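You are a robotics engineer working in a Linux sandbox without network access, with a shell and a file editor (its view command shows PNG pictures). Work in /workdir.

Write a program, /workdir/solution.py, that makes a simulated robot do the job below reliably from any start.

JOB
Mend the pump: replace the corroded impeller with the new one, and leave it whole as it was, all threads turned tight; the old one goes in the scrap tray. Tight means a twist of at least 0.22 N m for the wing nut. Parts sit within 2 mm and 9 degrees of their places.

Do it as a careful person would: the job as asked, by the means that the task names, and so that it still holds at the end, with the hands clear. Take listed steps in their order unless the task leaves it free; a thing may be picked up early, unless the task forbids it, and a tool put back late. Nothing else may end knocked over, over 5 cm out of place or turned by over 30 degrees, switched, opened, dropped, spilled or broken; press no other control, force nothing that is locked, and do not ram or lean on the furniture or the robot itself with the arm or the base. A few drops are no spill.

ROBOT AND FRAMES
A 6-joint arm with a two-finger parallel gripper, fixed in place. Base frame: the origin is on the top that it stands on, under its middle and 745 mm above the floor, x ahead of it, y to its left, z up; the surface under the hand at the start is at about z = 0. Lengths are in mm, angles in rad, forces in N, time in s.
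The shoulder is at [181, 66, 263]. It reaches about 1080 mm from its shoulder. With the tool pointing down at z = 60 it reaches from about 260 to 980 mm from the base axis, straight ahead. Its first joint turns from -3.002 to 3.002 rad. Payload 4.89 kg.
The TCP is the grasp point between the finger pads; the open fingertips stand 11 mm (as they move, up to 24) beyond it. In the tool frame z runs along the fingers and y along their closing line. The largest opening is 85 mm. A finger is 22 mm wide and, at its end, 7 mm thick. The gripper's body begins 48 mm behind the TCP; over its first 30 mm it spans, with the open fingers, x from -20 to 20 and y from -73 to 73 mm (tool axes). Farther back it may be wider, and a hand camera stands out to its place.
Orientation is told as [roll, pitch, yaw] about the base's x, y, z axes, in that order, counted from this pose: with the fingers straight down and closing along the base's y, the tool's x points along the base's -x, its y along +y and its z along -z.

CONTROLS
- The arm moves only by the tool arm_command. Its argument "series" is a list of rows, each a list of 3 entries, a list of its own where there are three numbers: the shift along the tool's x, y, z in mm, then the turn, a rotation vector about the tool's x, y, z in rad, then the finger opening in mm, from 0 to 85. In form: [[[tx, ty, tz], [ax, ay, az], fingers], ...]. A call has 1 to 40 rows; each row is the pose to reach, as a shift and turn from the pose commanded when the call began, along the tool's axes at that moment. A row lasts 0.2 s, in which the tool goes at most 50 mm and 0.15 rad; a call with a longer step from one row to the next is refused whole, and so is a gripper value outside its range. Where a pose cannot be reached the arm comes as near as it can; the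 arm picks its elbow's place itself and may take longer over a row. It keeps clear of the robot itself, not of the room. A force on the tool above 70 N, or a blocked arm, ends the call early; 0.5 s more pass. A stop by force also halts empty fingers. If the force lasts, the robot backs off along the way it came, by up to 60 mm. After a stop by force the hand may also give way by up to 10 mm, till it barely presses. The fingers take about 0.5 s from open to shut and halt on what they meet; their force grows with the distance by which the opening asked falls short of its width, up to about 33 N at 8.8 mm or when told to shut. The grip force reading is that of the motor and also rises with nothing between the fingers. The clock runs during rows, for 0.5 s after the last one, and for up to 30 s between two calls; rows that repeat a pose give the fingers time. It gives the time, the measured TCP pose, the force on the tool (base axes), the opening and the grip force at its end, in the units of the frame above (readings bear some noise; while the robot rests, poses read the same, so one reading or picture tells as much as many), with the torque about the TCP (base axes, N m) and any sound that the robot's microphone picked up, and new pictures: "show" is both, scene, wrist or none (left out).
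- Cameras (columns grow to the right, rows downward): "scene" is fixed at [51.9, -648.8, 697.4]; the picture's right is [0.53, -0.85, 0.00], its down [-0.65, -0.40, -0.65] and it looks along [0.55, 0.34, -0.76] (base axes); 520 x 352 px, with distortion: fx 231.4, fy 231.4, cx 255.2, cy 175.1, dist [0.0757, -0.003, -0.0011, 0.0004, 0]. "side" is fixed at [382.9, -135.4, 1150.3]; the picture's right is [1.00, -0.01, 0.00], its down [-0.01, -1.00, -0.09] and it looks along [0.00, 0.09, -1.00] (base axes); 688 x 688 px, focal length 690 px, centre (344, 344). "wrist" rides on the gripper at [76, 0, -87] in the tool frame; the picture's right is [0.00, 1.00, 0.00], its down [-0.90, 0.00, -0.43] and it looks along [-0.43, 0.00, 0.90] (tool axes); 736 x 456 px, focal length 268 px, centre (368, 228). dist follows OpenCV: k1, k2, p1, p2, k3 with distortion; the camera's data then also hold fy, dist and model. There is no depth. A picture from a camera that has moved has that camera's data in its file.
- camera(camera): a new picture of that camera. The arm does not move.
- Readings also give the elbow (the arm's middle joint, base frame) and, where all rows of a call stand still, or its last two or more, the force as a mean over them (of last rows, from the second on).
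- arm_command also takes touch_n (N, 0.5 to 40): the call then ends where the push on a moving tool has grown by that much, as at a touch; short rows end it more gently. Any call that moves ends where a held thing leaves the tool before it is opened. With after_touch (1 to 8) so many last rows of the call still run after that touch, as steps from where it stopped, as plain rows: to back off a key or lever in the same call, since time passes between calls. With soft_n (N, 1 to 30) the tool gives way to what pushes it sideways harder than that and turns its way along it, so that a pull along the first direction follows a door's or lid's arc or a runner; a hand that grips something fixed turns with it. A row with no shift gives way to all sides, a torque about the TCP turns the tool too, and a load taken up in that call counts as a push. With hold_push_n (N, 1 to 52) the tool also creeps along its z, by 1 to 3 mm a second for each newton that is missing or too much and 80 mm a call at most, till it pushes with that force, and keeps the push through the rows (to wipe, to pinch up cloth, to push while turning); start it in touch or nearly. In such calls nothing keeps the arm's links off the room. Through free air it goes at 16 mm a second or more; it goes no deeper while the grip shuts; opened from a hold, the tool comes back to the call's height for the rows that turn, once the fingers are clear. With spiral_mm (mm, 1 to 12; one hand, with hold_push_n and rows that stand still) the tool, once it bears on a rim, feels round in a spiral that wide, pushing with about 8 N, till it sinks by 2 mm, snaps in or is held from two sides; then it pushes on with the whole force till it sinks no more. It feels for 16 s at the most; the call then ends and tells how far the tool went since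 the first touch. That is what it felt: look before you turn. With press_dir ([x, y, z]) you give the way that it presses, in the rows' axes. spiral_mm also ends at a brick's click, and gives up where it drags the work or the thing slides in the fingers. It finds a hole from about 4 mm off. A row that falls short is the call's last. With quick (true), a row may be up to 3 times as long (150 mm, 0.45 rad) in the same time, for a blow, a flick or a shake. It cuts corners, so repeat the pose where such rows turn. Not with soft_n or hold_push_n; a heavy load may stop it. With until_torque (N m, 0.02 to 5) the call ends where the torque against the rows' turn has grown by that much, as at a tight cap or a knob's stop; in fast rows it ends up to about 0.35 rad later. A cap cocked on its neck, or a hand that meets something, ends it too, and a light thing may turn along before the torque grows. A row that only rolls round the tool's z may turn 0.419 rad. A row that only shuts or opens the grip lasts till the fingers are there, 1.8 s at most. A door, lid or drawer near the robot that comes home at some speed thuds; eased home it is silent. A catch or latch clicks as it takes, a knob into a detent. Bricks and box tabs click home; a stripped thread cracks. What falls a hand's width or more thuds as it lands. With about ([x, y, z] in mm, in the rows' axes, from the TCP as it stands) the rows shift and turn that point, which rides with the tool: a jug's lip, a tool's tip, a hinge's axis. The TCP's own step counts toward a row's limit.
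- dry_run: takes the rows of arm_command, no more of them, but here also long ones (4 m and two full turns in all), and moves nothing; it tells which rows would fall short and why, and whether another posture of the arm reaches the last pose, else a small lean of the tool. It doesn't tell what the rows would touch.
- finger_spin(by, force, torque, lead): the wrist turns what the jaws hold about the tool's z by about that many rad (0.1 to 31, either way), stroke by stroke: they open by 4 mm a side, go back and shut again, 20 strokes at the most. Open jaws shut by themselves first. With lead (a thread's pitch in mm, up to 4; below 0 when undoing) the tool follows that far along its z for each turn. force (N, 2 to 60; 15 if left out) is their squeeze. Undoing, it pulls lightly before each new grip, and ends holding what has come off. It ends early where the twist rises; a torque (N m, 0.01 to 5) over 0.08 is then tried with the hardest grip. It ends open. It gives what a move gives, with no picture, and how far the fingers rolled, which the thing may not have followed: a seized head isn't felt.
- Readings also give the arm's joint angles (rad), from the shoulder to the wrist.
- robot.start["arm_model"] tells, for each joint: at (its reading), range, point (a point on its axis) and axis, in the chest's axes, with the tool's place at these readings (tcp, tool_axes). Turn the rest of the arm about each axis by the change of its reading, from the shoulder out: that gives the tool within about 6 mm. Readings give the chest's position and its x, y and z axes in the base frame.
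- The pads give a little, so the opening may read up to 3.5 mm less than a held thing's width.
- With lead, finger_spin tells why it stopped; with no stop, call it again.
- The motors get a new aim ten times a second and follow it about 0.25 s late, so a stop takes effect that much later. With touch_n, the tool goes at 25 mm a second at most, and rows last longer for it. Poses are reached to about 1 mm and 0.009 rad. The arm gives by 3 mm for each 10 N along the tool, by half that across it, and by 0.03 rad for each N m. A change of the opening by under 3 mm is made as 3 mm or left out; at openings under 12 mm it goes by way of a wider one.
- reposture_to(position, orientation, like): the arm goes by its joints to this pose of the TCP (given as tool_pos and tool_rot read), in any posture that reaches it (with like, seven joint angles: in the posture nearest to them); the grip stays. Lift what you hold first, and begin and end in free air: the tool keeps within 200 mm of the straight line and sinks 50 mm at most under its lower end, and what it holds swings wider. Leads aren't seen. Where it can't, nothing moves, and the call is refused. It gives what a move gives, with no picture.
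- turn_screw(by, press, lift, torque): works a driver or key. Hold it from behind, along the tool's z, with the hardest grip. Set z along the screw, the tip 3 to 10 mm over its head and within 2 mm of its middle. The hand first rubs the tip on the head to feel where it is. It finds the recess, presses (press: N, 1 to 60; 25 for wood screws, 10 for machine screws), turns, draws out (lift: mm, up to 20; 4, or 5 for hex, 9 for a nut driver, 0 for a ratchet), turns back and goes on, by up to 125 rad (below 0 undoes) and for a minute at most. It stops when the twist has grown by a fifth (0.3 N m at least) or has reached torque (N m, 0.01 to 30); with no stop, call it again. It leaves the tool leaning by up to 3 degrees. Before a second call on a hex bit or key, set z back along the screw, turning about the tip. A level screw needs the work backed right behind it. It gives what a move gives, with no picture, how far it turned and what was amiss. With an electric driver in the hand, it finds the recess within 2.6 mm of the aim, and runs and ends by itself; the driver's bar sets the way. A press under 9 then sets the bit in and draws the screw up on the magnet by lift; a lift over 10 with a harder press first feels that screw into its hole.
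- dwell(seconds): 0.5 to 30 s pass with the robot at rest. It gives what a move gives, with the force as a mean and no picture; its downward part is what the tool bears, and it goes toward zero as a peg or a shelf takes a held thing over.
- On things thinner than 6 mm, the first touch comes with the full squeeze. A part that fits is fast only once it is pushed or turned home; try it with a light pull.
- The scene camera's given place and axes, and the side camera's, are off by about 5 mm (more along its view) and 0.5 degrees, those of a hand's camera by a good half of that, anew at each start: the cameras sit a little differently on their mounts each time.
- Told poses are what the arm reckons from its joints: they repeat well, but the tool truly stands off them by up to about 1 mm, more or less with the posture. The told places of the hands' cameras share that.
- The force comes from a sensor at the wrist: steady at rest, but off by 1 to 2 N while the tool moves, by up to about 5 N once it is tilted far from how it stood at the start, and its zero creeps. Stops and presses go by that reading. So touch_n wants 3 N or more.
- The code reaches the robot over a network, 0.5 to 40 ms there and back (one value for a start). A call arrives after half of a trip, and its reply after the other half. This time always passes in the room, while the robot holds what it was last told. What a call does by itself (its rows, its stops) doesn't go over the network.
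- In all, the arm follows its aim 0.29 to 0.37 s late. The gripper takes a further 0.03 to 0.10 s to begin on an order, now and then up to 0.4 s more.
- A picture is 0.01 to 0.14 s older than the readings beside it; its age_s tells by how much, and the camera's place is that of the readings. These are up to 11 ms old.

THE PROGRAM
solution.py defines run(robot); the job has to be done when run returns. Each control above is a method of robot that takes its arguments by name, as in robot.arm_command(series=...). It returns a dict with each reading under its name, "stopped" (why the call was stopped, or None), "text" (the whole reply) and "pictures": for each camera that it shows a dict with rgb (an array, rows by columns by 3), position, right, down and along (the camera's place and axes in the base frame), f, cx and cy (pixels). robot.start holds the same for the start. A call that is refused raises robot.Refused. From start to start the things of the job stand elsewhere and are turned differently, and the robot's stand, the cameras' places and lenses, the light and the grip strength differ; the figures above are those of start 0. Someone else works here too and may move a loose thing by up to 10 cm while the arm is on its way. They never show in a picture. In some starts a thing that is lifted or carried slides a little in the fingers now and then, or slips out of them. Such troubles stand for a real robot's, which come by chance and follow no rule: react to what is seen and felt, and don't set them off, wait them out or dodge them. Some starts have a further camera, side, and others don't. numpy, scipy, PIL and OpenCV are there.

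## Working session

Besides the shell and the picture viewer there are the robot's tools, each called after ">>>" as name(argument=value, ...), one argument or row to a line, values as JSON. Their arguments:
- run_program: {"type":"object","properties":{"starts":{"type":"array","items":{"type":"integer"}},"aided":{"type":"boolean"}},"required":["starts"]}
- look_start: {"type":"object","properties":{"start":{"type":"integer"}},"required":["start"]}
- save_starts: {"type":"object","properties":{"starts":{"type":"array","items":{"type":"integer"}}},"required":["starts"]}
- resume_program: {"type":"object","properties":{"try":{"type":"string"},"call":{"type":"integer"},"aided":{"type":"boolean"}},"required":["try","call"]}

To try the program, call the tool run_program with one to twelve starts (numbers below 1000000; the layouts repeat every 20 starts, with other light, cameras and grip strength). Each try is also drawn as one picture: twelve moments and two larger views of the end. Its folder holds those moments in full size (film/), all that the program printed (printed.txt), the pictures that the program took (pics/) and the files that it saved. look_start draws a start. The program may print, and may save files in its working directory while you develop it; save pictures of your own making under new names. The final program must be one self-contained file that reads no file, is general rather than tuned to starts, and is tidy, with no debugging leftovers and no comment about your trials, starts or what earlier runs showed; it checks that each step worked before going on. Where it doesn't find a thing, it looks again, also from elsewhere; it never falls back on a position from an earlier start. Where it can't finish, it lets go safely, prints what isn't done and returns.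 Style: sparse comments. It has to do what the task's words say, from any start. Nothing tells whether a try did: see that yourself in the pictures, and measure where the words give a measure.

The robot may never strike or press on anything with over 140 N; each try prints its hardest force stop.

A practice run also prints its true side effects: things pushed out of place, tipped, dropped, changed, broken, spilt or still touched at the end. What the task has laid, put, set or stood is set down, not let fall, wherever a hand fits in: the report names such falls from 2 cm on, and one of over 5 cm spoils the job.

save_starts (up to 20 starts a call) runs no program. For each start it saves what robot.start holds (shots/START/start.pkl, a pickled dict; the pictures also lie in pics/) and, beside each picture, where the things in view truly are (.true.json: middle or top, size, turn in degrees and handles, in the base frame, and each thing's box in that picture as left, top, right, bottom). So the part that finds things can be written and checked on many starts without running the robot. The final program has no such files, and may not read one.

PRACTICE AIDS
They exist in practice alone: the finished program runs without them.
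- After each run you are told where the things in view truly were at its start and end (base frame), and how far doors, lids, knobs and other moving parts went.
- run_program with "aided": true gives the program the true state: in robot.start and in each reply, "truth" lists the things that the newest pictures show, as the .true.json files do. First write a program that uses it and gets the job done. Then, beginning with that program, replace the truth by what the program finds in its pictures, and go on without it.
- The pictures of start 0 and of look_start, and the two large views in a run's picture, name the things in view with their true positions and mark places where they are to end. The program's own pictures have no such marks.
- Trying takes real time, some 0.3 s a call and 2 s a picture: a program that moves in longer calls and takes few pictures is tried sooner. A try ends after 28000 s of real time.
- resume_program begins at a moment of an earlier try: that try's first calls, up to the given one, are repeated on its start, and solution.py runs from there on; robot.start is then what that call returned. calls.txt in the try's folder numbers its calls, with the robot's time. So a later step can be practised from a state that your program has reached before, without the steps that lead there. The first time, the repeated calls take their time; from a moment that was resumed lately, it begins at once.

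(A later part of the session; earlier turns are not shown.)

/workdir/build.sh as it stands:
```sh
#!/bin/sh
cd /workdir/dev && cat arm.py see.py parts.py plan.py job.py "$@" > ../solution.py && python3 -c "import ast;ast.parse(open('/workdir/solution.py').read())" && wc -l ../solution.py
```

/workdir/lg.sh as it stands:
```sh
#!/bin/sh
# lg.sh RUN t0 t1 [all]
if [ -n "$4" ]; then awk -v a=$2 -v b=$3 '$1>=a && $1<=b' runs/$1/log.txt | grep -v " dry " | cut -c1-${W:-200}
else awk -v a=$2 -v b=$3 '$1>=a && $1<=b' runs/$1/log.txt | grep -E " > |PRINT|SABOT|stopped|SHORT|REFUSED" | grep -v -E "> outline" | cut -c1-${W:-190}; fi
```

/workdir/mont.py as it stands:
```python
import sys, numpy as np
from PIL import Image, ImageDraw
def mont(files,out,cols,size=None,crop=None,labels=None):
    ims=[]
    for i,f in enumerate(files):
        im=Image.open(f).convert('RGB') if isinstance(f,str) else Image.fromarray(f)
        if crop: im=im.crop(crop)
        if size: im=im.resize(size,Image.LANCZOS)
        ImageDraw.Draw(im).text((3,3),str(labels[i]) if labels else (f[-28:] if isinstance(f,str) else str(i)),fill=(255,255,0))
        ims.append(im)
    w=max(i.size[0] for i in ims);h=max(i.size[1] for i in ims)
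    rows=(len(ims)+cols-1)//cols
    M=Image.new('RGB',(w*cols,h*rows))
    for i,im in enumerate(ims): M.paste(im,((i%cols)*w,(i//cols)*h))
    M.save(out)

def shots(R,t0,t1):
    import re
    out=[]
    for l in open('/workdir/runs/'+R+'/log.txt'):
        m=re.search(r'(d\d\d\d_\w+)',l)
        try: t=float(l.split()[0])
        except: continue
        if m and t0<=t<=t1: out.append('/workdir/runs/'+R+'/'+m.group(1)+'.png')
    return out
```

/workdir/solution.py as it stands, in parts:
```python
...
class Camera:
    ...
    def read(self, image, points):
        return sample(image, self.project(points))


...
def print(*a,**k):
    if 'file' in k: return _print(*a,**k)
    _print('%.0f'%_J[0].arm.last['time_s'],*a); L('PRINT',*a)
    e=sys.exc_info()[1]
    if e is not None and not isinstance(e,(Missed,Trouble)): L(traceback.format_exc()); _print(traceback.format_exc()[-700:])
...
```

>>> run_program(
  starts=[50,51,52,53,54,55,56,57,58,59,45,48],
  aided=true,
)

```text
start 50: the program ran to its end; ended at 1248 s after 426 calls; force stops 0; side effects: none; picture: runs/039_start50/film.png
truly, at the start (base frame, mm): new impeller middle [408.0, -413.0, 13.0], turned -56.0 degrees; pump cover middle [281.0, -285.0, 176.0], turned -45.0 degrees; wing nut middle [243.0, -226.0, 171.0], turned -45.0 degrees; wing nut middle [339.0, -322.0, 171.0], turned -45.0 degrees; corroded impeller middle [291.0, -274.0, 165.0], turned -45.0 degrees; scrap tray inside top [566.0, -359.0, 4.0], turned 90.0 degrees; scrap tray middle [566.0, -359.0, 14.0], turned 90.0 degrees
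truly, at the end (base frame, mm): new impeller middle [291.0, -274.0, 165.0], turned 138.0 degrees; pump cover middle [281.0, -285.0, 176.0], turned -45.0 degrees; wing nut middle [243.0, -226.0, 171.0], turned 135.0 degrees; wing nut middle [339.0, -322.0, 171.0], turned 8.0 degrees; corroded impeller middle [565.0, -359.0, 17.0], turned -48.0 degrees; scrap tray inside top [566.0, -359.0, 4.0], turned 90.0 degrees; scrap tray middle [566.0, -359.0, 14.0], turned 90.0 degrees
286 Trying again: the second wing nut slipped out
445 Trying again: the new impeller slipped out
634 Trying again: the second wing nut slipped out
980 Trying again: the first wing nut slipped out
1240 The pump is mended.

start 51: the program ran to its end; ended at 1060 s after 377 calls; force stops 0; side effects: none; picture: runs/039_start51/film.png
truly, at the start (base frame, mm): new impeller middle [639.0, -295.0, 13.0], turned -65.0 degrees; pump cover middle [422.0, -285.0, 176.0], turned -45.0 degrees; wing nut middle [385.0, -226.0, 171.0], turned -45.0 degrees; wing nut middle [481.0, -322.0, 171.0], turned -45.0 degrees; corroded impeller middle [433.0, -274.0, 165.0], turned -45.0 degrees; scrap tray inside top [735.0, -431.0, 4.0], turned -45.0 degrees; pump leaflet middle [383.0, 162.0, 133.0], turned -52.0 degrees
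truly, at the end (base frame, mm): new impeller middle [433.0, -274.0, 165.0], turned -45.0 degrees; pump cover middle [422.0, -284.0, 176.0], turned -45.0 degrees; wing nut middle [385.0, -226.0, 171.0], turned -24.0 degrees; wing nut middle [481.0, -322.0, 171.0], turned 25.0 degrees; corroded impeller middle [731.0, -427.0, 17.0], turned 73.0 degrees; scrap tray inside top [730.0, -427.0, 4.0], turned -45.0 degrees; scrap tray middle [730.0, -427.0, 14.0], turned -45.0 degrees
157 Trying again: the first wing nut slipped out
365 Trying again: the cover slipped out
487 Trying again: the corroded impeller slipped out
672 Trying again: the cover slipped out
885 Trying again: the first wing nut slipped out
1051 The pump is mended.

start 52: the program ran to its end; ended at 1019 s after 407 calls; force stops 0; side effects: none; picture: runs/039_start52/film.png
truly, at the start (base frame, mm): new impeller middle [450.0, -135.0, 13.0], turned -66.0 degrees; pump cover middle [281.0, -144.0, 176.0], turned -45.0 degrees; wing nut middle [243.0, -85.0, 171.0], turned -45.0 degrees; wing nut middle [339.0, -181.0, 171.0], turned -45.0 degrees; corroded impeller middle [291.0, -133.0, 165.0], turned -45.0 degrees; scrap tray inside top [542.0, -285.0, 4.0], turned 168.0 degrees
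truly, at the end (base frame, mm): new impeller middle [291.0, -133.0, 165.0], turned -42.0 degrees; pump cover middle [281.0, -143.0, 176.0], turned -45.0 degrees; wing nut middle [243.0, -85.0, 171.0], turned 15.0 degrees; wing nut middle [339.0, -181.0, 171.0], turned 0.0 degrees; corroded impeller middle [543.0, -285.0, 17.0], turned -39.0 degrees; scrap tray inside top [542.0, -285.0, 4.0], turned 168.0 degrees; scrap tray middle [542.0, -285.0, 14.0], turned 168.0 degrees
277 Trying again: the second wing nut slipped out
633 Trying again: the second wing nut slipped out
1011 The pump is mended.

start 53: the program ran to its end; ended at 834 s after 285 calls; force stops 0; side effects: none; picture: runs/039_start53/film.png
truly, at the start (base frame, mm): new impeller middle [190.0, -701.0, 13.0], turned -157.0 degrees; pump cover middle [197.0, -500.0, 176.0], turned -90.0 degrees; wing nut middle [212.0, -432.0, 171.0], turned -90.0 degrees; wing nut middle [212.0, -568.0, 171.0], turned -90.0 degrees; corroded impeller middle [212.0, -500.0, 165.0], turned -90.0 degrees; scrap tray inside top [351.0, -610.0, 4.0], turned -95.0 degrees; scrap tray middle [351.0, -610.0, 14.0], turned -95.0 degrees
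truly, at the end (base frame, mm): new impeller middle [212.0, -500.0, 165.0], turned 179.0 degrees; pump cover middle [197.0, -500.0, 176.0], turned -90.0 degrees; wing nut middle [212.0, -432.0, 171.0], turned -59.0 degrees; wing nut middle [212.0, -568.0, 171.0], turned 164.0 degrees; corroded impeller middle [353.0, -610.0, 17.0], turned -76.0 degrees; scrap tray inside top [351.0, -610.0, 4.0], turned -95.0 degrees; scrap tray middle [351.0, -610.0, 14.0], turned -95.0 degrees
151 Trying again: the first wing nut slipped out
399 Trying again: the corroded impeller slipped out
826 The pump is mended.

start 54: the program ran to its end; ended at 1073 s after 380 calls; force stops 0; side effects: none; picture: runs/039_start54/film.png
truly, at the start (base frame, mm): new impeller middle [447.0, -341.0, 13.0], turned -70.0 degrees; pump cover middle [316.0, -179.0, 176.0], turned -45.0 degrees; wing nut middle [279.0, -120.0, 171.0], turned -45.0 degrees; wing nut middle [375.0, -216.0, 171.0], turned -45.0 degrees; corroded impeller middle [327.0, -168.0, 165.0], turned -45.0 degrees; scrap tray inside top [629.0, -325.0, 4.0], turned -45.0 degrees; scrap tray middle [629.0, -325.0, 14.0], turned -45.0 degrees
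truly, at the end (base frame, mm): new impeller middle [326.0, -168.0, 165.0], turned -135.0 degrees; pump cover middle [316.0, -178.0, 176.0], turned -45.0 degrees; wing nut middle [279.0, -120.0, 171.0], turned -29.0 degrees; wing nut middle [375.0, -216.0, 171.0], turned 9.0 degrees; corroded impeller middle [624.0, -323.0, 17.0], turned 93.0 degrees; scrap tray inside top [624.0, -320.0, 4.0], turned -44.0 degrees; scrap tray middle [624.0, -320.0, 14.0], turned -44.0 degrees
157 Trying again: the first wing nut slipped out
368 Trying again: the cover slipped out
459 Trying again: the corroded impeller slipped out
690 Trying again: the second wing nut slipped out
1065 The pump is mended.

start 55: the program ran to its end; ended at 945 s after 317 calls; force stops 0; side effects: none; picture: runs/039_start55/film.png
truly, at the start (base frame, mm): new impeller middle [126.0, -619.0, 13.0], turned -114.0 degrees; pump cover middle [197.0, -500.0, 176.0], turned -90.0 degrees; wing nut middle [212.0, -432.0, 171.0], turned -90.0 degrees; wing nut middle [212.0, -568.0, 171.0], turned -90.0 degrees; corroded impeller middle [212.0, -500.0, 165.0], turned -90.0 degrees; scrap tray inside top [274.0, -667.0, 4.0], turned 7.0 degrees
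truly, at the end (base frame, mm): new impeller middle [212.0, -500.0, 165.0], turned 86.0 degrees; pump cover middle [197.0, -500.0, 176.0], turned -90.0 degrees; wing nut middle [212.0, -432.0, 171.0], turned -55.0 degrees; wing nut middle [212.0, -568.0, 171.0], turned -25.0 degrees; corroded impeller middle [275.0, -669.0, 17.0], turned 169.0 degrees; scrap tray inside top [275.0, -672.0, 4.0], turned 10.0 degrees; scrap tray middle [275.0, -672.0, 14.0], turned 10.0 degrees
338 Trying again: the corroded impeller slipped out
504 Trying again: the cover slipped out
937 The pump is mended.

start 56: the program ran to its end; ended at 1047 s after 359 calls; force stops 0; side effects: none; picture: runs/039_start56/film.png
truly, at the start (base frame, mm): new impeller middle [166.0, -649.0, 13.0], turned -151.0 degrees; pump cover middle [147.0, -450.0, 176.0], turned -90.0 degrees; wing nut middle [162.0, -382.0, 171.0], turned -90.0 degrees; wing nut middle [162.0, -518.0, 171.0], turned -90.0 degrees; corroded impeller middle [162.0, -450.0, 165.0], turned -90.0 degrees; scrap tray inside top [265.0, -775.0, 4.0], turned -90.0 degrees
truly, at the end (base frame, mm): new impeller middle [162.0, -450.0, 165.0], turned -90.0 degrees; pump cover middle [147.0, -449.0, 176.0], turned -90.0 degrees; wing nut middle [162.0, -382.0, 171.0], turned 114.0 degrees; wing nut middle [162.0, -518.0, 171.0], turned -14.0 degrees; corroded impeller middle [266.0, -774.0, 17.0], turned -86.0 degrees; scrap tray inside top [265.0, -775.0, 4.0], turned -90.0 degrees; scrap tray middle [265.0, -775.0, 14.0], turned -90.0 degrees
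316 Trying again: the cover slipped out
401 Trying again: the corroded impeller slipped out
593 Trying again: the second wing nut slipped out
858 Trying again: the first wing nut slipped out
1039 The pump is mended.

start 57: the program ran to its end; ended at 1196 s after 418 calls; force stops 0; side effects: none; picture: runs/039_start57/film.png
truly, at the start (base frame, mm): new impeller middle [553.0, -243.0, 13.0], turned 91.0 degrees; pump cover middle [281.0, -285.0, 176.0], turned -45.0 degrees; wing nut middle [243.0, -226.0, 171.0], turned -45.0 degrees; wing nut middle [339.0, -323.0, 171.0], turned -45.0 degrees; corroded impeller middle [291.0, -274.0, 165.0], turned -45.0 degrees; scrap tray inside top [594.0, -431.0, 4.0], turned -45.0 degrees
truly, at the end (base frame, mm): new impeller middle [291.0, -275.0, 165.0], turned 44.0 degrees; pump cover middle [281.0, -285.0, 176.0], turned -45.0 degrees; wing nut middle [243.0, -226.0, 171.0], turned -51.0 degrees; wing nut middle [339.0, -323.0, 171.0], turned 11.0 degrees; corroded impeller middle [594.0, -432.0, 17.0], turned -16.0 degrees; scrap tray inside top [594.0, -431.0, 4.0], turned -45.0 degrees; scrap tray middle [594.0, -431.0, 14.0], turned -45.0 degrees
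156 Trying again: the first wing nut slipped out
222 Trying again: the first wing nut slipped out
409 Trying again: the second wing nut slipped out
534 Trying again: the corroded impeller slipped out
620 Trying again: the new impeller slipped out
708 Trying again: the cover slipped out
938 Trying again: the first wing nut slipped out
1188 The pump is mended.

start 58: the program ran to its end; ended at 1524 s after 1640 calls; force stops 0; side effects: none; picture: runs/039_start58/film.png
truly, at the start (base frame, mm): new impeller middle [495.0, -326.0, 13.0], turned -173.0 degrees; pump cover middle [351.0, -214.0, 176.0], turned -45.0 degrees; wing nut middle [314.0, -156.0, 171.0], turned -45.0 degrees; wing nut middle [410.0, -252.0, 171.0], turned -45.0 degrees; corroded impeller middle [362.0, -204.0, 165.0], turned -45.0 degrees; scrap tray inside top [665.0, -361.0, 4.0], turned -45.0 degrees
truly, at the end (base frame, mm): new impeller middle [495.0, -326.0, 13.0], turned -173.0 degrees; pump cover middle [352.0, -214.0, 176.0], turned -45.0 degrees; wing nut middle [84.0, -170.0, 6.0], turned -95.0 degrees; wing nut middle [626.0, -142.0, 11.0], turned -137.0 degrees; corroded impeller middle [362.0, -204.0, 165.0], turned -45.0 degrees; scrap tray inside top [665.0, -361.0, 4.0], turned -45.0 degrees; pump leaflet middle [393.0, 247.0, 133.0], turned -54.0 degrees
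159 Trying again: the first wing nut slipped out
224 Trying again: the first wing nut slipped out
417 Trying again: the second wing nut slipped out
496 Trying again: the second wing nut wasn't where it had been seen
1509 Stopped: the second wing nut wasn't found. Not done: taking off the second wing nut, taking off the cover, scrapping the corroded impeller, fitting the new impeller, fitting the cover, screwing on the second wing nut, screwing on the first wing nut.

start 59: the program ran to its end; ended at 1085 s after 396 calls; force stops 0; side effects: none; picture: runs/039_start59/film.png
truly, at the start (base frame, mm): new impeller middle [476.0, -365.0, 13.0], turned 24.0 degrees; pump cover middle [351.0, -214.0, 176.0], turned -45.0 degrees; wing nut middle [314.0, -156.0, 171.0], turned -45.0 degrees; wing nut middle [410.0, -252.0, 171.0], turned -45.0 degrees; corroded impeller middle [362.0, -204.0, 165.0], turned -45.0 degrees; scrap tray inside top [665.0, -361.0, 4.0], turned -45.0 degrees
truly, at the end (base frame, mm): new impeller middle [362.0, -204.0, 165.0], turned -45.0 degrees; pump cover middle [352.0, -214.0, 176.0], turned -45.0 degrees; wing nut middle [314.0, -156.0, 171.0], turned -33.0 degrees; wing nut middle [410.0, -252.0, 171.0], turned 16.0 degrees; corroded impeller middle [664.0, -359.0, 17.0], turned -83.0 degrees; scrap tray inside top [665.0, -361.0, 4.0], turned -45.0 degrees; scrap tray middle [665.0, -361.0, 14.0], turned -45.0 degrees
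346 Trying again: the corroded impeller slipped out
495 Trying again: the second wing nut slipped out
892 Trying again: the first wing nut slipped out
1076 The pump is mended.

start 45: the program ran to its end; ended at 990 s after 340 calls; force stops 0; side effects: none; picture: runs/039_start45/film.png
truly, at the start (base frame, mm): new impeller middle [675.0, -307.0, 13.0], turned -150.0 degrees; pump cover middle [422.0, -356.0, 176.0], turned -45.0 degrees; wing nut middle [385.0, -297.0, 171.0], turned -45.0 degrees; wing nut middle [481.0, -393.0, 171.0], turned -45.0 degrees; corroded impeller middle [433.0, -345.0, 165.0], turned -45.0 degrees; scrap tray inside top [643.0, -502.0, 4.0], turned 25.0 degrees; pump leaflet middle [413.0, 54.0, 133.0], turned -24.0 degrees
truly, at the end (base frame, mm): new impeller middle [433.0, -345.0, 165.0], turned -135.0 degrees; pump cover middle [423.0, -355.0, 176.0], turned -45.0 degrees; wing nut middle [385.0, -297.0, 171.0], turned 154.0 degrees; wing nut middle [481.0, -393.0, 171.0], turned 10.0 degrees; corroded impeller middle [644.0, -502.0, 17.0], turned -51.0 degrees; scrap tray inside top [643.0, -502.0, 4.0], turned 25.0 degrees; scrap tray middle [643.0, -502.0, 14.0], turned 25.0 degrees
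158 Trying again: the first wing nut slipped out
345 Trying again: the second wing nut slipped out
531 Trying again: the cover wasn't where it had been seen
981 The pump is mended.

start 48: the program ran to its end; ended at 1495 s after 536 calls; force stops 0; side effects: none; picture: runs/039_start48/film.png
truly, at the start (base frame, mm): new impeller middle [353.0, -374.0, 13.0], turned -135.0 degrees; pump cover middle [245.0, -250.0, 176.0], turned -45.0 degrees; wing nut middle [208.0, -191.0, 171.0], turned -45.0 degrees; wing nut middle [304.0, -287.0, 171.0], turned -45.0 degrees; corroded impeller middle [256.0, -239.0, 165.0], turned -45.0 degrees; scrap tray inside top [559.0, -396.0, 4.0], turned -45.0 degrees
truly, at the end (base frame, mm): new impeller middle [256.0, -239.0, 165.0], turned 44.0 degrees; pump cover middle [245.0, -250.0, 176.0], turned -45.0 degrees; wing nut middle [208.0, -191.0, 171.0], turned -58.0 degrees; wing nut middle [304.0, -287.0, 171.0], turned 179.0 degrees; corroded impeller middle [557.0, -395.0, 17.0], turned 99.0 degrees; scrap tray inside top [559.0, -396.0, 4.0], turned -45.0 degrees; scrap tray middle [559.0, -396.0, 14.0], turned -45.0 degrees
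282 Trying again: the second wing nut slipped out
392 Trying again: the cover slipped out
443 Trying again: the cover slipped out
527 Trying again: the corroded impeller slipped out
622 Trying again: the new impeller slipped out
788 Trying again: the cover slipped out
1118 Trying again: the first wing nut slipped out
1237 Trying again: the first wing nut slipped out
1486 The pump is mended.
```

```bash
cd /workdir; W=200 ./lg.sh 039_start58 395 640 all | grep -v "match\|outline" | cut -c1-200 | head -70; grep -c " dry " runs/039_start58/log.txt
```

```text
 402.7 #114 take/unscrew 31  [313.7, -155.4, 204.4] [-0.0, -0.0, 0.55] w 4.1 F [-0.31, 0.02, 0.14] Tz -0.02    
 410.8 #115 unscrew/caught 3  [313.8, -155.5, 206.8] [-0.0, -0.0, 0.55] w 4.1 F [-0.05, 0.4, -0.08] Tz -0.02    
 412.1 #115   > hold second wing nut in hand [ 0.  0. 36.] 0.0s
 412.1 #116 take_off/lift 6  [314.0, -155.6, 231.8] [-0.0, -0.0, 0.55] w 4.1 F [-0.3, -0.5, 0.1] Tz -0.02    
 414.0 #116   > spots second wing nut [[481.0, -471.0, 0.0], [525.0, -483.0, 0.0], [437.0, -459.0, 0.0]] 0.2s
 414.0 #118 park/set_down 26  [368.5, -258.6, 238.4] [0.0, 0.0, 0.03] w 0.0 F [-0.5, -0.5, -0.1] Tz -0.02 stopped in row 9: the held thing left the tool; the commanded pose is    
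 416.8 #119 park/set_down 0 {'seconds': 2} [368.5, -258.7, 238.3] [-0.0, 0.0, 0.03] w 0.0 F [0.12, 0.01, 0.33] Tz -0.01    
 416.8 #119 PRINT Trying again: the second wing nut slipped out
 416.8 #121 sweeps/look_round 11  [394.6, -227.4, 329.8] [-0.0, 0.0, 0.86] w 85.3 F [-0.32, 0.04, 0.43] Tz -0.03    d029_look_round
 422.3 #123 sweeps/look_round 20  [388.3, -293.2, 330.0] [0.0, 0.0, -1.04] w 85.3 F [0.12, 0.26, 0.68] Tz 0.0    d030_look_round
 427.1 #125 sweeps/look_round 20  [329.5, -267.0, 330.0] [0.0, 0.0, -2.93] w 85.3 F [-0.19, -0.19, 0.72] Tz -0.01    d031_look_round
 431.9 #125   > candidates second wing nut [[329.0, -211.0, 178.0]] 2.2s
 431.9 #127 _look_closely/look_closely 20  [414.9, -219.8, 253.4] [-0.0, 0.0, -1.05] w 85.3 F [0.2, -0.2, 1.1] Tz -0.01    d032_look_closely
 439.5 #129 _look_closely/look_closely 9  [293.5, -289.1, 253.0] [-0.0, 0.0, -1.05] w 85.3 F [0.2, 0.3, 0.3] Tz -0.02    d033_look_closely
 442.1 #131 _look_closely/look_closely 17  [321.7, -297.0, 252.9] [-0.0, 0.0, -2.62] w 85.3 F [-0.06, 0.13, 0.66] Tz -0.04    d034_look_closely
 446.2 #131   > examine second wing nut [330.7, -205.1, 178.1] y-7.9 t89 TRUE [325.0, -215.0, 177.0] y-33.0 t90 7.8s
 446.2 #133 take_off/take 28  [353.0, -207.9, 265.2] [0.0, 0.27, 0.31] w 38.9 F [-0.19, 0.33, 0.47] Tz 0.0    d035_take
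 482.6 #133   > refit second wing nut [329.7, -205.1, 178.1] y-6.2 t89 TRUE [325.0, -215.0, 177.0] y-33.0 t90 0.0s
 482.6 #134 take_off/take 10 {'touch_n': 5} [341.3, -210.7, 230.5] [0.0, 0.27, 0.34] w 38.9 F [-0.1, 0.3, 0.8] Tz -0.01    d036_take
 485.3 #135 take_off/take 7 {'touch_n': 5} [335.8, -212.8, 206.8] [0.0, 0.27, 0.34] w 38.9 F [-0.2, 0.6, 0.6] Tz -0.01    d037_take
 487.4 #135   > grasp second wing nut ROUGH low w 30.32094519519669 yaw 0.34 lean [-0.09  0.25  0.  ]
 487.4 #136 take/close_on 10 {'touch_n': 3} [335.8, -213.0, 198.1] [0.0, 0.27, 0.34] w 39.1 F [-0.2, 0.5, 3.4] Tz -0.02    
 490.2 #137 take/close_on 2  [335.6, -213.1, 202.1] [0.0, 0.27, 0.35] w 38.9 F [0.0, 0.5, 0.3] Tz -0.01    
 491.3 #138 take/close_on 3  [334.8, -214.2, 206.9] [-0.0, 0.27, 0.34] w 0.0 F [-5.65, 0.56, 13.01] Tz 0.02    
 493.0 #139 take_off/take 3  [334.8, -214.4, 207.1] [0.0, 0.27, 0.35] w 38.9 F [-0.21, 0.34, 0.16] Tz 0.0  thud  
 495.3 #140 take_off/take 1  [345.3, -209.1, 240.9] [-0.0, 0.27, 0.35] w 38.9 F [-0.2, 0.5, 0.0] Tz 0.02    
 496.2 #140 PRINT Trying again: the second wing nut wasn't where it had been seen
 496.2 #142 sweeps/look_round 13  [356.0, -175.6, 329.6] [0.0, -0.0, 0.84] w 85.3 F [-0.24, -0.01, 0.23] Tz -0.03    d038_look_round
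 499.5 #144 sweeps/look_round 20  [349.2, -240.3, 329.4] [0.0, 0.0, -1.06] w 85.3 F [-0.08, 0.07, 0.65] Tz -0.04    d039_look_round
 504.3 #146 sweeps/look_round 20  [290.3, -212.2, 330.0] [0.0, 0.0, -2.95] w 85.3 F [0.48, 0.42, 0.37] Tz -0.02    d040_look_round
 509.1 #146   > candidates second wing nut [[85.0, -79.0, 9.0], [85.0, -211.0, 9.0], [97.0, -179.0, 9.0]] 1.7s
 509.1 #151 _look_closely/look_closely 29  [41.0, -215.0, 185.0] [0.0, 0.0, -0.53] w 85.3 F [-0.3, 0.1, 0.8] Tz -0.02    d041_look_closely
 517.7 #171 _look_closely/look_closely 33  [154.9, -119.0, 358.6] [0.0, -0.0, 2.62] w 85.3 F [-0.14, -0.03, 0.47] Tz -0.03    d042_look_closely
 525.5 #176 _look_closely/look_closely 31  [151.7, -116.8, 358.4] [-0.0, -0.0, -0.52] w 85.3 F [-0.1, 0.1, 0.4] Tz -0.04    
 532.5 #177 _look_closely/look_closely 2 {'touch_n': 8} [151.7, -116.8, 358.4] [-0.0, -0.0, -0.53] w 85.3 F [-0.06, 0.07, 0.3] Tz -0.03    d043_look_closely
 533.6 #177   > examine second wing nut None TRUE [84.0, -170.0, 6.0] y-95.0 t115 3.8s
 533.6 #181 _look_closely/look_closely 25  [93.8, -296.9, 84.4] [-0.0, -0.0, -0.53] w 85.3 F [0.2, 0.0, 0.8] Tz -0.03    d044_look_closely
 543.5 #183 _look_closely/look_closely 17  [191.8, -307.3, 84.5] [0.0, 0.0, -2.09] w 85.3 F [-0.1, 0.1, 0.9] Tz -0.02    d045_look_closely
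 547.7 #188 _look_closely/look_closely 14  [171.5, -219.5, 133.1] [-0.0, 0.0, -1.05] w 85.3 F [-0.24, 0.09, 0.91] Tz -0.01    d046_look_closely
 551.3 #188   > examine second wing nut None TRUE [84.0, -170.0, 6.0] y-95.0 t115 5.7s
 551.3 #190 _look_closely/look_closely 17  [141.3, -315.5, 84.4] [0.0, -0.0, -2.62] w 85.3 F [-0.1, 0.4, 1.1] Tz -0.01    d047_look_closely
 561.4 #193 _look_closely/look_closely 14  [167.1, -229.2, 133.8] [0.0, 0.0, -1.58] w 85.3 F [-0.34, 0.22, 0.88] Tz -0.02    d048_look_closely
 565.0 #197 _look_closely/look_closely 11  [62.1, -257.8, 133.3] [0.0, 0.0, -1.05] w 85.3 F [-0.4, 0.19, 0.85] Tz -0.03    d049_look_closely
 568.0 #197   > examine second wing nut None TRUE [84.0, -170.0, 6.0] y-95.0 t115 6.2s
 568.0 #199 sweeps/look_round 25  [356.2, -174.2, 329.9] [-0.0, 0.01, 0.85] w 85.3 F [-0.04, -0.08, 0.67] Tz -0.02    d050_look_round
 579.9 #201 sweeps/look_round 20  [349.4, -239.5, 329.9] [-0.0, 0.0, -1.05] w 85.3 F [-0.24, 0.4, 0.78] Tz -0.02    d051_look_round
 584.7 #203 sweeps/look_round 20  [290.8, -212.2, 329.7] [0.01, -0.0, -2.96] w 85.3 F [-0.33, 0.08, 0.32] Tz -0.01    d052_look_round
 589.5 #203   > candidates second wing nut [[97.0, 69.0, 9.0], [41.0, -219.0, 9.0]] 2.5s
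 589.5 #211 _look_closely/look_closely 40  [273.3, 67.8, 288.1] [-0.0, -0.0, 1.09] w 85.3 F [-0.2, 0.2, 0.4] Tz -0.03    
 601.6 #212 _look_closely/look_closely 9  [203.6, 165.4, 205.6] [0.0, -0.0, 2.09] w 85.3 F [-0.1, 0.4, 0.8] Tz -0.02    
 604.1 #213 _look_closely/look_closely 6 {'touch_n': 8} [203.6, 165.7, 185.2] [0.0, -0.0, 2.09] w 85.3 F [-0.2, 0.5, 0.7] Tz -0.03    d053_look_closely
 606.0 #234 _look_closely/look_closely 22  [163.2, 106.6, 358.2] [0.0, -0.01, 0.53] w 85.3 F [-0.22, 0.21, 0.63] Tz -0.04    d054_look_closely
 611.8 #237 _look_closely/look_closely 16  [56.5, 137.0, 408.8] [0.0, -0.0, -1.04] w 85.3 F [-0.6, 0.4, 0.4] Tz -0.01    
 615.8 #238 _look_closely/look_closely 2 {'touch_n': 8} [56.6, 137.1, 408.8] [0.0, 0.0, -1.04] w 85.3 F [-0.56, 0.34, 0.46] Tz -0.02    d055_look_closely
 616.9 #238   > examine second wing nut None TRUE [84.0, -170.0, 6.0] y-95.0 t115 6.1s
 616.9 #479 sweeps/look_round 35  [382.8, -237.5, 330.7] [0.0, 0.0, -0.98] w 85.3 F [-0.3, -0.3, 0.6] Tz -0.03    d056_look_round
1210
```

```bash
cd /workdir && cat dev/t15.py; python3 dev/t15.py 039_start58 432 488 327 -212 178; cp v/a.png v/b.png; python3 dev/t15.py 039_start58 497 570 84 -170 6; grep "> match" runs/039_start58/log.txt | awk '$1>440 && $1<450'
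```

```text
# t15.py RUN t0 t1 x y z : crops round a point, with steel map
exec(open('/workdir/dev/off.py').read())
from mont import shots
R=sys.argv[1]; cal=loadcal('/workdir/runs/'+R); q=np.array(list(map(float,sys.argv[4:7])))
ims=[];lab=[]
for f in shots(R,float(sys.argv[2]),float(sys.argv[3]))[:int(os.environ.get('N',12))]:
    v=mkview(f,cal); pts=q+circle(22,0,12)
    ims+=[overlay(v,pts,3,50),overlay(v,pts,3,50,img=getattr(v,os.environ.get('M','steel')))]; lab+=[f[-22:],'']
mont(ims,'/workdir/v/a.png',6,labels=lab)
 446.2 #131   > match [330.6, -205.1, 176.3] y-7.9 t88 0.93 5.9s
 446.2 #131   > match [330.7, -205.1, 176.3] y-7.9 t89 0.93 0.4s
 446.2 #131   > match [327.6, -210.2, 169.5] y115.6 t0 0.43 0.2s
```

View /workdir/v/b.png

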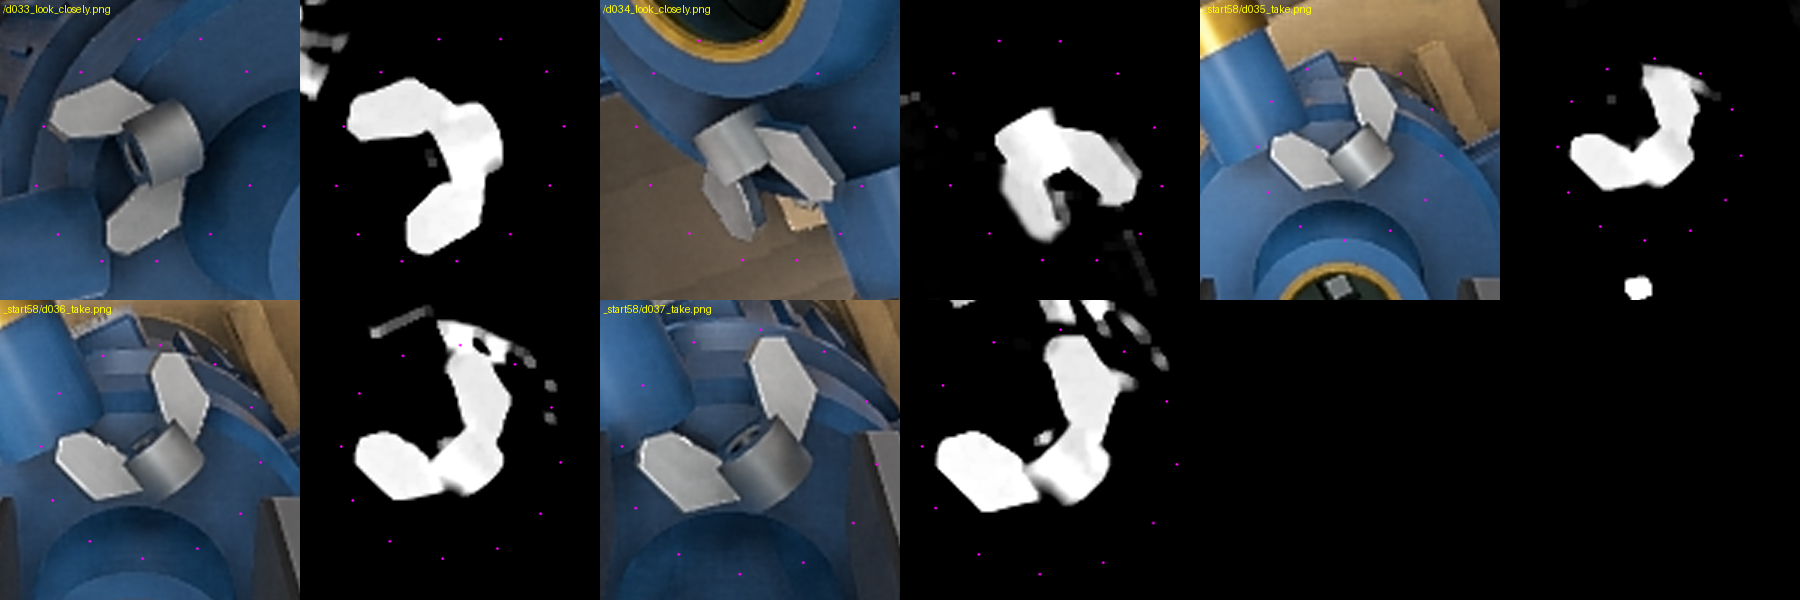

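View /workdir/v/a.png

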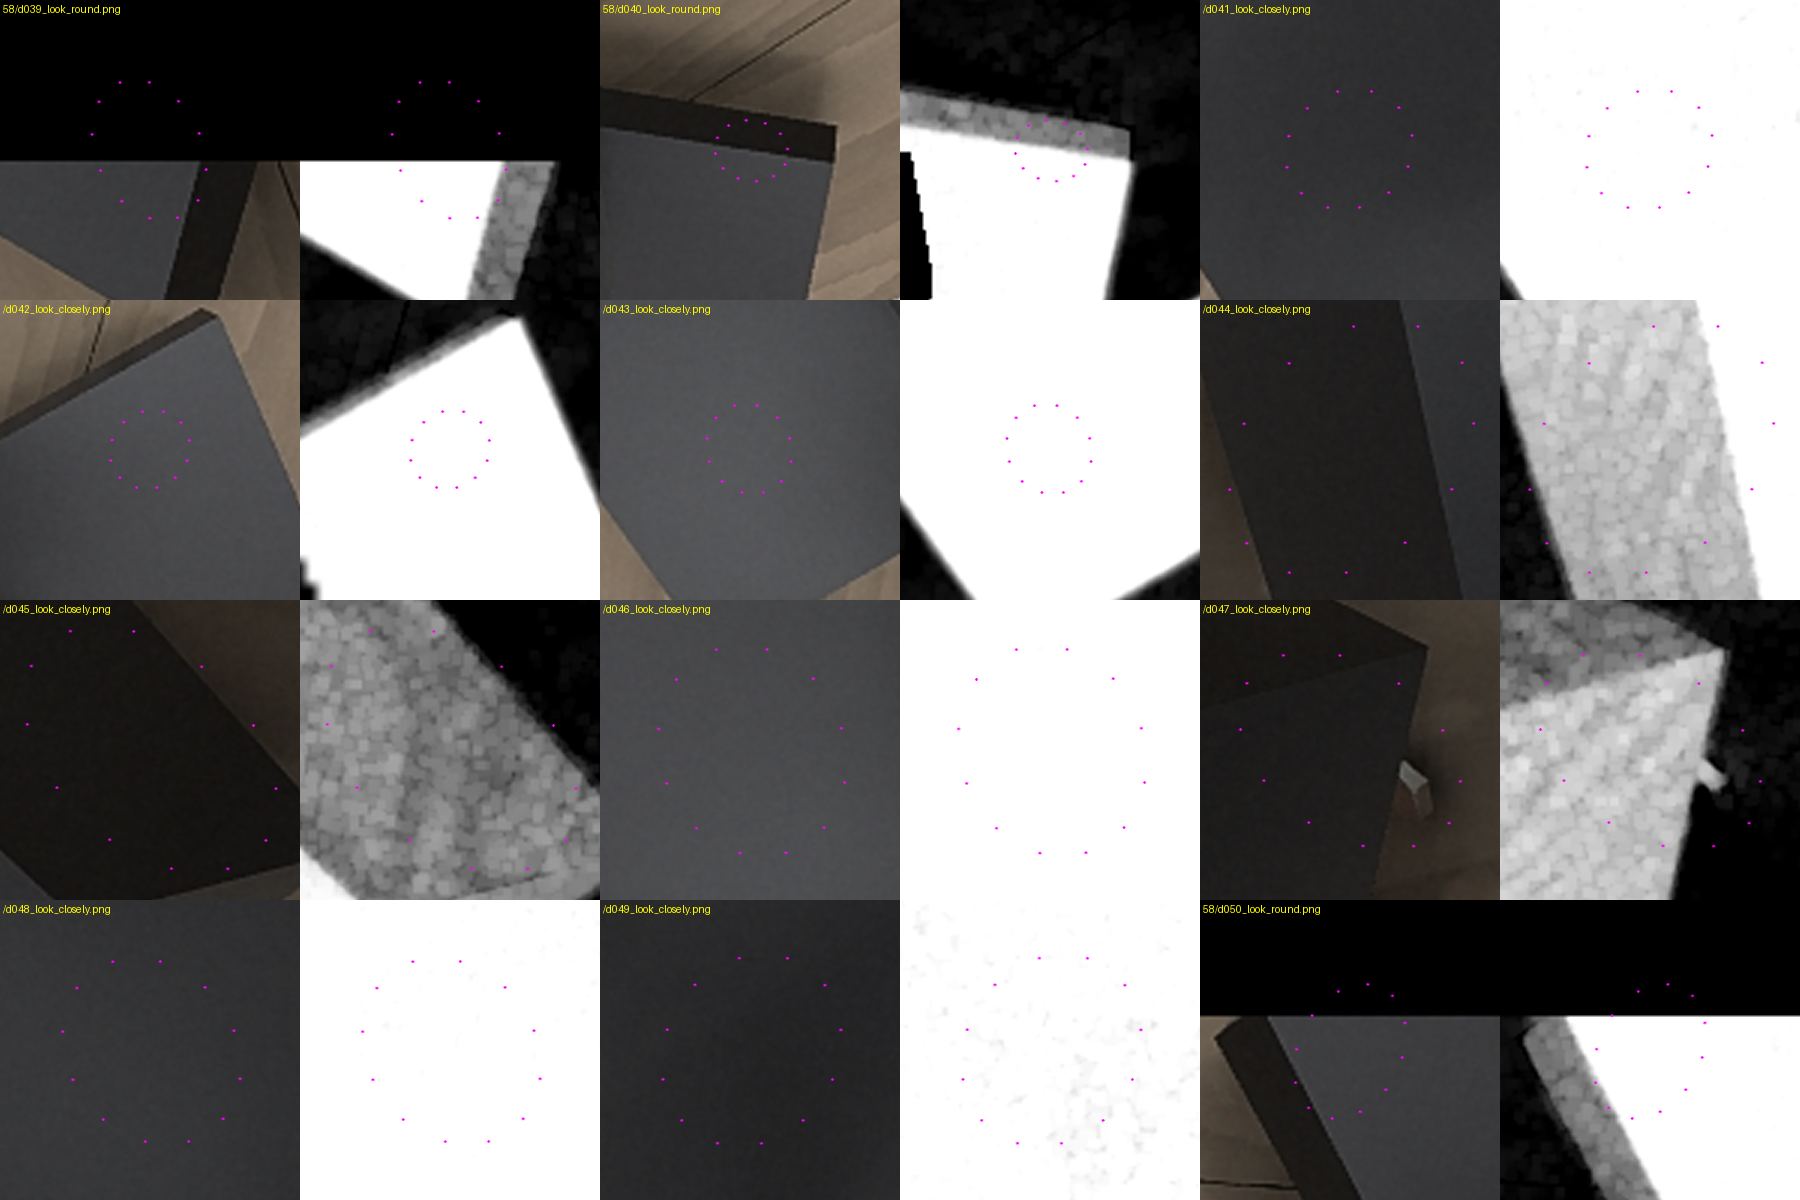

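```bash
cd /workdir && ./build.sh && awk 'length>120{print FILENAME":"FNR": "length}' dev/{arm,see,parts,plan,job}.py; python3 - <<'EOF'
import ast,re,collections
src=open('/workdir/solution.py').read(); t=ast.parse(src)
words=collections.Counter(re.findall(r'[A-Za-z_]\w*',src))
for n in ast.walk(t):
    if isinstance(n,(ast.FunctionDef,ast.ClassDef)) and words[n.name]<2: print('unused def',n.name)
    if isinstance(n,ast.Name) and isinstance(n.ctx,ast.Store) and words[n.id]<2: print('unused name',n.id,n.lineno)
    if isinstance(n,ast.Attribute) and isinstance(n.ctx,ast.Store) and words[n.attr]<2: print('unused attr',n.attr,n.lineno)
for f in ast.walk(t):
    if isinstance(f,ast.FunctionDef):
        st={n.id for n in ast.walk(f) if isinstance(n,ast.Name) and isinstance(n.ctx,ast.Store)}|{a.arg for a in f.args.args}
        ld={n.id for n in ast.walk(f) if isinstance(n,ast.Name) and isinstance(n.ctx,ast.Load)}
        u=st-ld-{'_','self'}
        if u: print(f.name,f.lineno,u)
EOF
sed -n '/def start_thread/,$p' dev/job.py
```

```text
1969 ../solution.py
dev/arm.py:165: 121
dev/parts.py:185: 121
dev/plan.py:367: 121
unused def __call__
marks 700 {'views', 'place'}
paint 769 {'eye'}
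examine 919 {'grace', 'bench'}
    def start_thread(self, nut, stud):
        self.fetch(nut)
        offset = nut.in_hand.pos * [1, 0, 0]

        def holding(yaw, z):
            pose = stud.pose(yaw, z, 0)
            return pose.but(pos=pose.pos - pose.axes @ offset)

        tip = stud.foot[2] + 11 + nut.hold
        if not self.go(holding(stud.high, tip + 12)):
            raise Trouble("the stud is out of reach")
        for spiral in (4, 6):
            self.arm.settle(holding(stud.high, tip + 7))
            self.idle = self.arm.force[2]
            self.move(self.arm.cmd, self.arm.cmd, hold_push_n=8, spiral_mm=spiral)
            now = self.arm.now
            if "two sides" in (self.arm.last["stopped"] or "") and tip - 8 < now.pos[2] < tip + 3:
                offset = offset if apart(now.pos, holding(stud.high, tip).pos) < 1 else (
                    (stud.pose(stud.high, now.pos[2], 0).pos - now.pos) @ now.axes * [1, 1, 0])
                z = now.pos[2] - 0.7
                self.move(holding(stud.high, z), holding(stud.low, z - 0.5))
                if self.caught(holding(stud.low, z)):
                    self.held = None
                    nut.seen(Place(stud.foot + 5.2 * UP, rz(stud.low)))
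                    return
            self.move(self.arm.cmd.but(pos=at(self.arm.cmd.pos, tip + 12)), step=6)
        raise Missed(f"the {nut.name} didn't catch its thread")

    def tighten(self, nut, stud):
        z, snug = nut.place.pos[2] + nut.hold, False
        seat = stud.foot[2] + nut.hold
        for _ in range(22):
            self.arm.move(*stud.regrip(self.arm.cmd, stud.high, z))
            if self.arm.width < 2:
                break
            z = max(z - 0.5, seat)
            snug = snug or self.arm.last["torque"][2] > 0.15 or not self.arm.move(
                self.arm.cmd, stud.pose(stud.low, z, 0), until_torque=0.15)
            while snug and self.arm.cmd.yaw > stud.least + 0.01:
                pose = stud.pose(max(stud.least, self.arm.cmd.yaw - 0.07), z, 0)
                self.arm.move(pose, pose)
                if self.arm.last["torque"][2] > self.TIGHT:
                    return True
        return False

    def screw_on(self, nut):
        stud = self.studs[self.nuts.index(nut)]
        self.start_thread(nut, stud)
        tight = self.tighten(nut, stud)
        self.arm.grip(20)
        self.arm.trim()
        self.move(*[stud.pose(self.arm.cmd.yaw, stud.foot[2] + nut.hold + 26, 20)] * 2, show="wrist")
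        place = nut.refit([self.view()], Place(stud.foot, rz(self.arm.cmd.yaw)))
        if not tight or place is None or apart(place.pos, stud.foot) > 2.5:
            nut.lost = True
            raise Missed(f"the {nut.name} isn't tight down on the cover")
        nut.seen(place)

    # The parts

    def take_off(self, thing):
        if self.held is None:
            self.take(thing)
            if thing is self.cover and thing.twist is None and thing.place.pos[2] > 100 and thing.grasp.kind == "plain":
                thing.twist = PI * round(wrap(self.arm.cmd.yaw - thing.place.yaw) / PI)
            self.lift()
        self.park()

    def scrap(self):
        old, tray = self.old, self.tray
        if self.held is None:
            if tray.lost:
                self.search(tray)
            self.take(old)
            self.lift()
        for _ in range(4):
            yaw = self.arm.neutral(tray.place.pos)
            if self.look(tray.place.pos, 130, yaw, 60) and self.still_there(tray, 6) or tray.lost:
                break
        if tray.lost:
            self.park()
            raise Missed("the scrap tray has gone")
        if not self.set_down(tray.place([0, 0, 4]), upright=False):
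            raise Trouble("the scrap tray is out of reach")
        self.move(*[self.arm.cmd.raised(40)] * 2, show="wrist")
        for thing, slack in ((tray, 100), (old, 30)):
            if thing.guessed or not self.still_there(thing, slack):
                self.search(thing)
        if (np.abs(tray.place.local(old.centre)) > [26, 36, 30]).any():
            raise Missed("the corroded impeller isn't in the tray")

    def gauge(self, thing):
        """Takes the held thing's place in the hand from the newest picture."""
        now = self.arm.now
        freedom = np.array(thing.play)
        guess = thing.in_hand

        def project(x, view, points):
            return view.project(guess.nudged(x).carried(now)(points))
        change, share = fit_outline([self.view()], thing.edges, project, freedom, (10, 5, 3, 2))
        if share < thing.least:
            raise Missed(f"the {thing.name} has shifted in the fingers")
        thing.in_hand = guess.nudged(change)

    def fit(self, thing, z, symmetry, push):
        """Puts the thing on its seat at height z on the pump."""
        self.fetch(thing)
        seat = Place(self.bench.pump([0, 0, z]), self.bench.pump.axes)

        def seated(yaw):
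            yaw += wrap(seat.yaw - thing.in_hand.carried(Pose(seat.pos, yaw, 0)).yaw, symmetry)
            return Pose(seat.pos - attitude(yaw, np.zeros(3)) @ thing.in_hand.pos, yaw, 0)

        middle = self.arm.neutral(seat.pos)
        for yaw in sorted(self.arm.yaws(seat.pos, seated(middle).yaw, symmetry), key=lambda y: abs(y - middle)):
            way = self.plan(seated(yaw).raised(32), seated(yaw))
            if way is not None:
                break
        else:
            raise Trouble(f"the {thing.name} can't be brought to its seat")
        self.follow(way, "wrist")
        for _ in range(3):
            self.gauge(thing)
            pose = seated(yaw)
            self.arm.settle(pose.raised(28))
            self.move(pose.raised(-6), step=2, touch_n=push)
            if 12 < self.arm.now.pos[2] - pose.pos[2] < 26:
                self.move(self.arm.cmd, self.arm.cmd, hold_push_n=10, spiral_mm=3)
            if 1.5 < self.arm.now.pos[2] - pose.pos[2] < 12:
                self.move(self.arm.cmd.but(pos=at(self.arm.cmd.pos, pose.pos[2] - 6)), step=1, touch_n=15)
            if self.arm.now.pos[2] - pose.pos[2] < 4:
                break
            self.move(pose.but(pos=at(self.arm.now.pos, pose.pos[2] + 32)), *[pose.raised(32)] * 2, step=6,
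                      show="wrist")
        else:
            raise Missed(f"the {thing.name} didn't go home")
        self.release()
        thing.seen(seat)
        self.move(*[self.arm.cmd.raised(36)] * 2, step=10, show="wrist")
        if not self.still_there(thing, 2):
            thing.lost = True
            raise Missed(f"the {thing.name} doesn't sit right")

    # The whole

    def persist(self, step, *args):
        for _ in range(10):
            try:
                return step(*args)
            except Missed as miss:
                print("Trying again:", miss)
                reason = miss
        raise Trouble(reason)

    def steps(self):
        """Each step as (its name, its method, the arguments)."""
        steps = [("finding the pump", self.survey)]
        steps += [(f"taking off the {part.name}", self.take_off, part) for part in (*self.nuts, self.cover)]
        steps += [("scrapping the corroded impeller", self.scrap),
                  ("fitting the new impeller", self.fit, self.new, IMPELLER_SEAT, PI / 2, 4),
                  ("fitting the cover", self.fit, self.cover, COVER_SEAT, 2 * PI, 6)]
        return steps + [(f"screwing on the {nut.name}", self.screw_on, nut) for nut in self.nuts[::-1]]

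    def withdraw(self):
        try:
            if self.held:
                self.park()
        except Exception:
            if self.held:
                self.arm.move(self.arm.cmd.but(pos=at(self.arm.cmd.pos, 20)), step=3, touch_n=3)
        self.held = None
        self.arm.grip(min(85, self.arm.width + 18))
        self.arm.move(self.arm.cmd.backed(30), step=5, touch_n=10)
        here = self.arm.cmd
        across, down = self.plan(here.but(pos=at(here.pos, 330), lean=(0, 0, 0))) or ([], [here.raised(60)])
        self.arm.move(*across, *down, touch_n=15)


def run(robot):
    job = Job(robot)
    steps = job.steps()
    for i, (_, *step) in enumerate(steps):
        try:
            job.persist(*step)
        except Exception as trouble:
            print(f"Stopped: {trouble}. Not done: {', '.join(name for name, *_ in steps[i:])}.")
            break
    else:
        print("The pump is mended.")
    job.withdraw()
```

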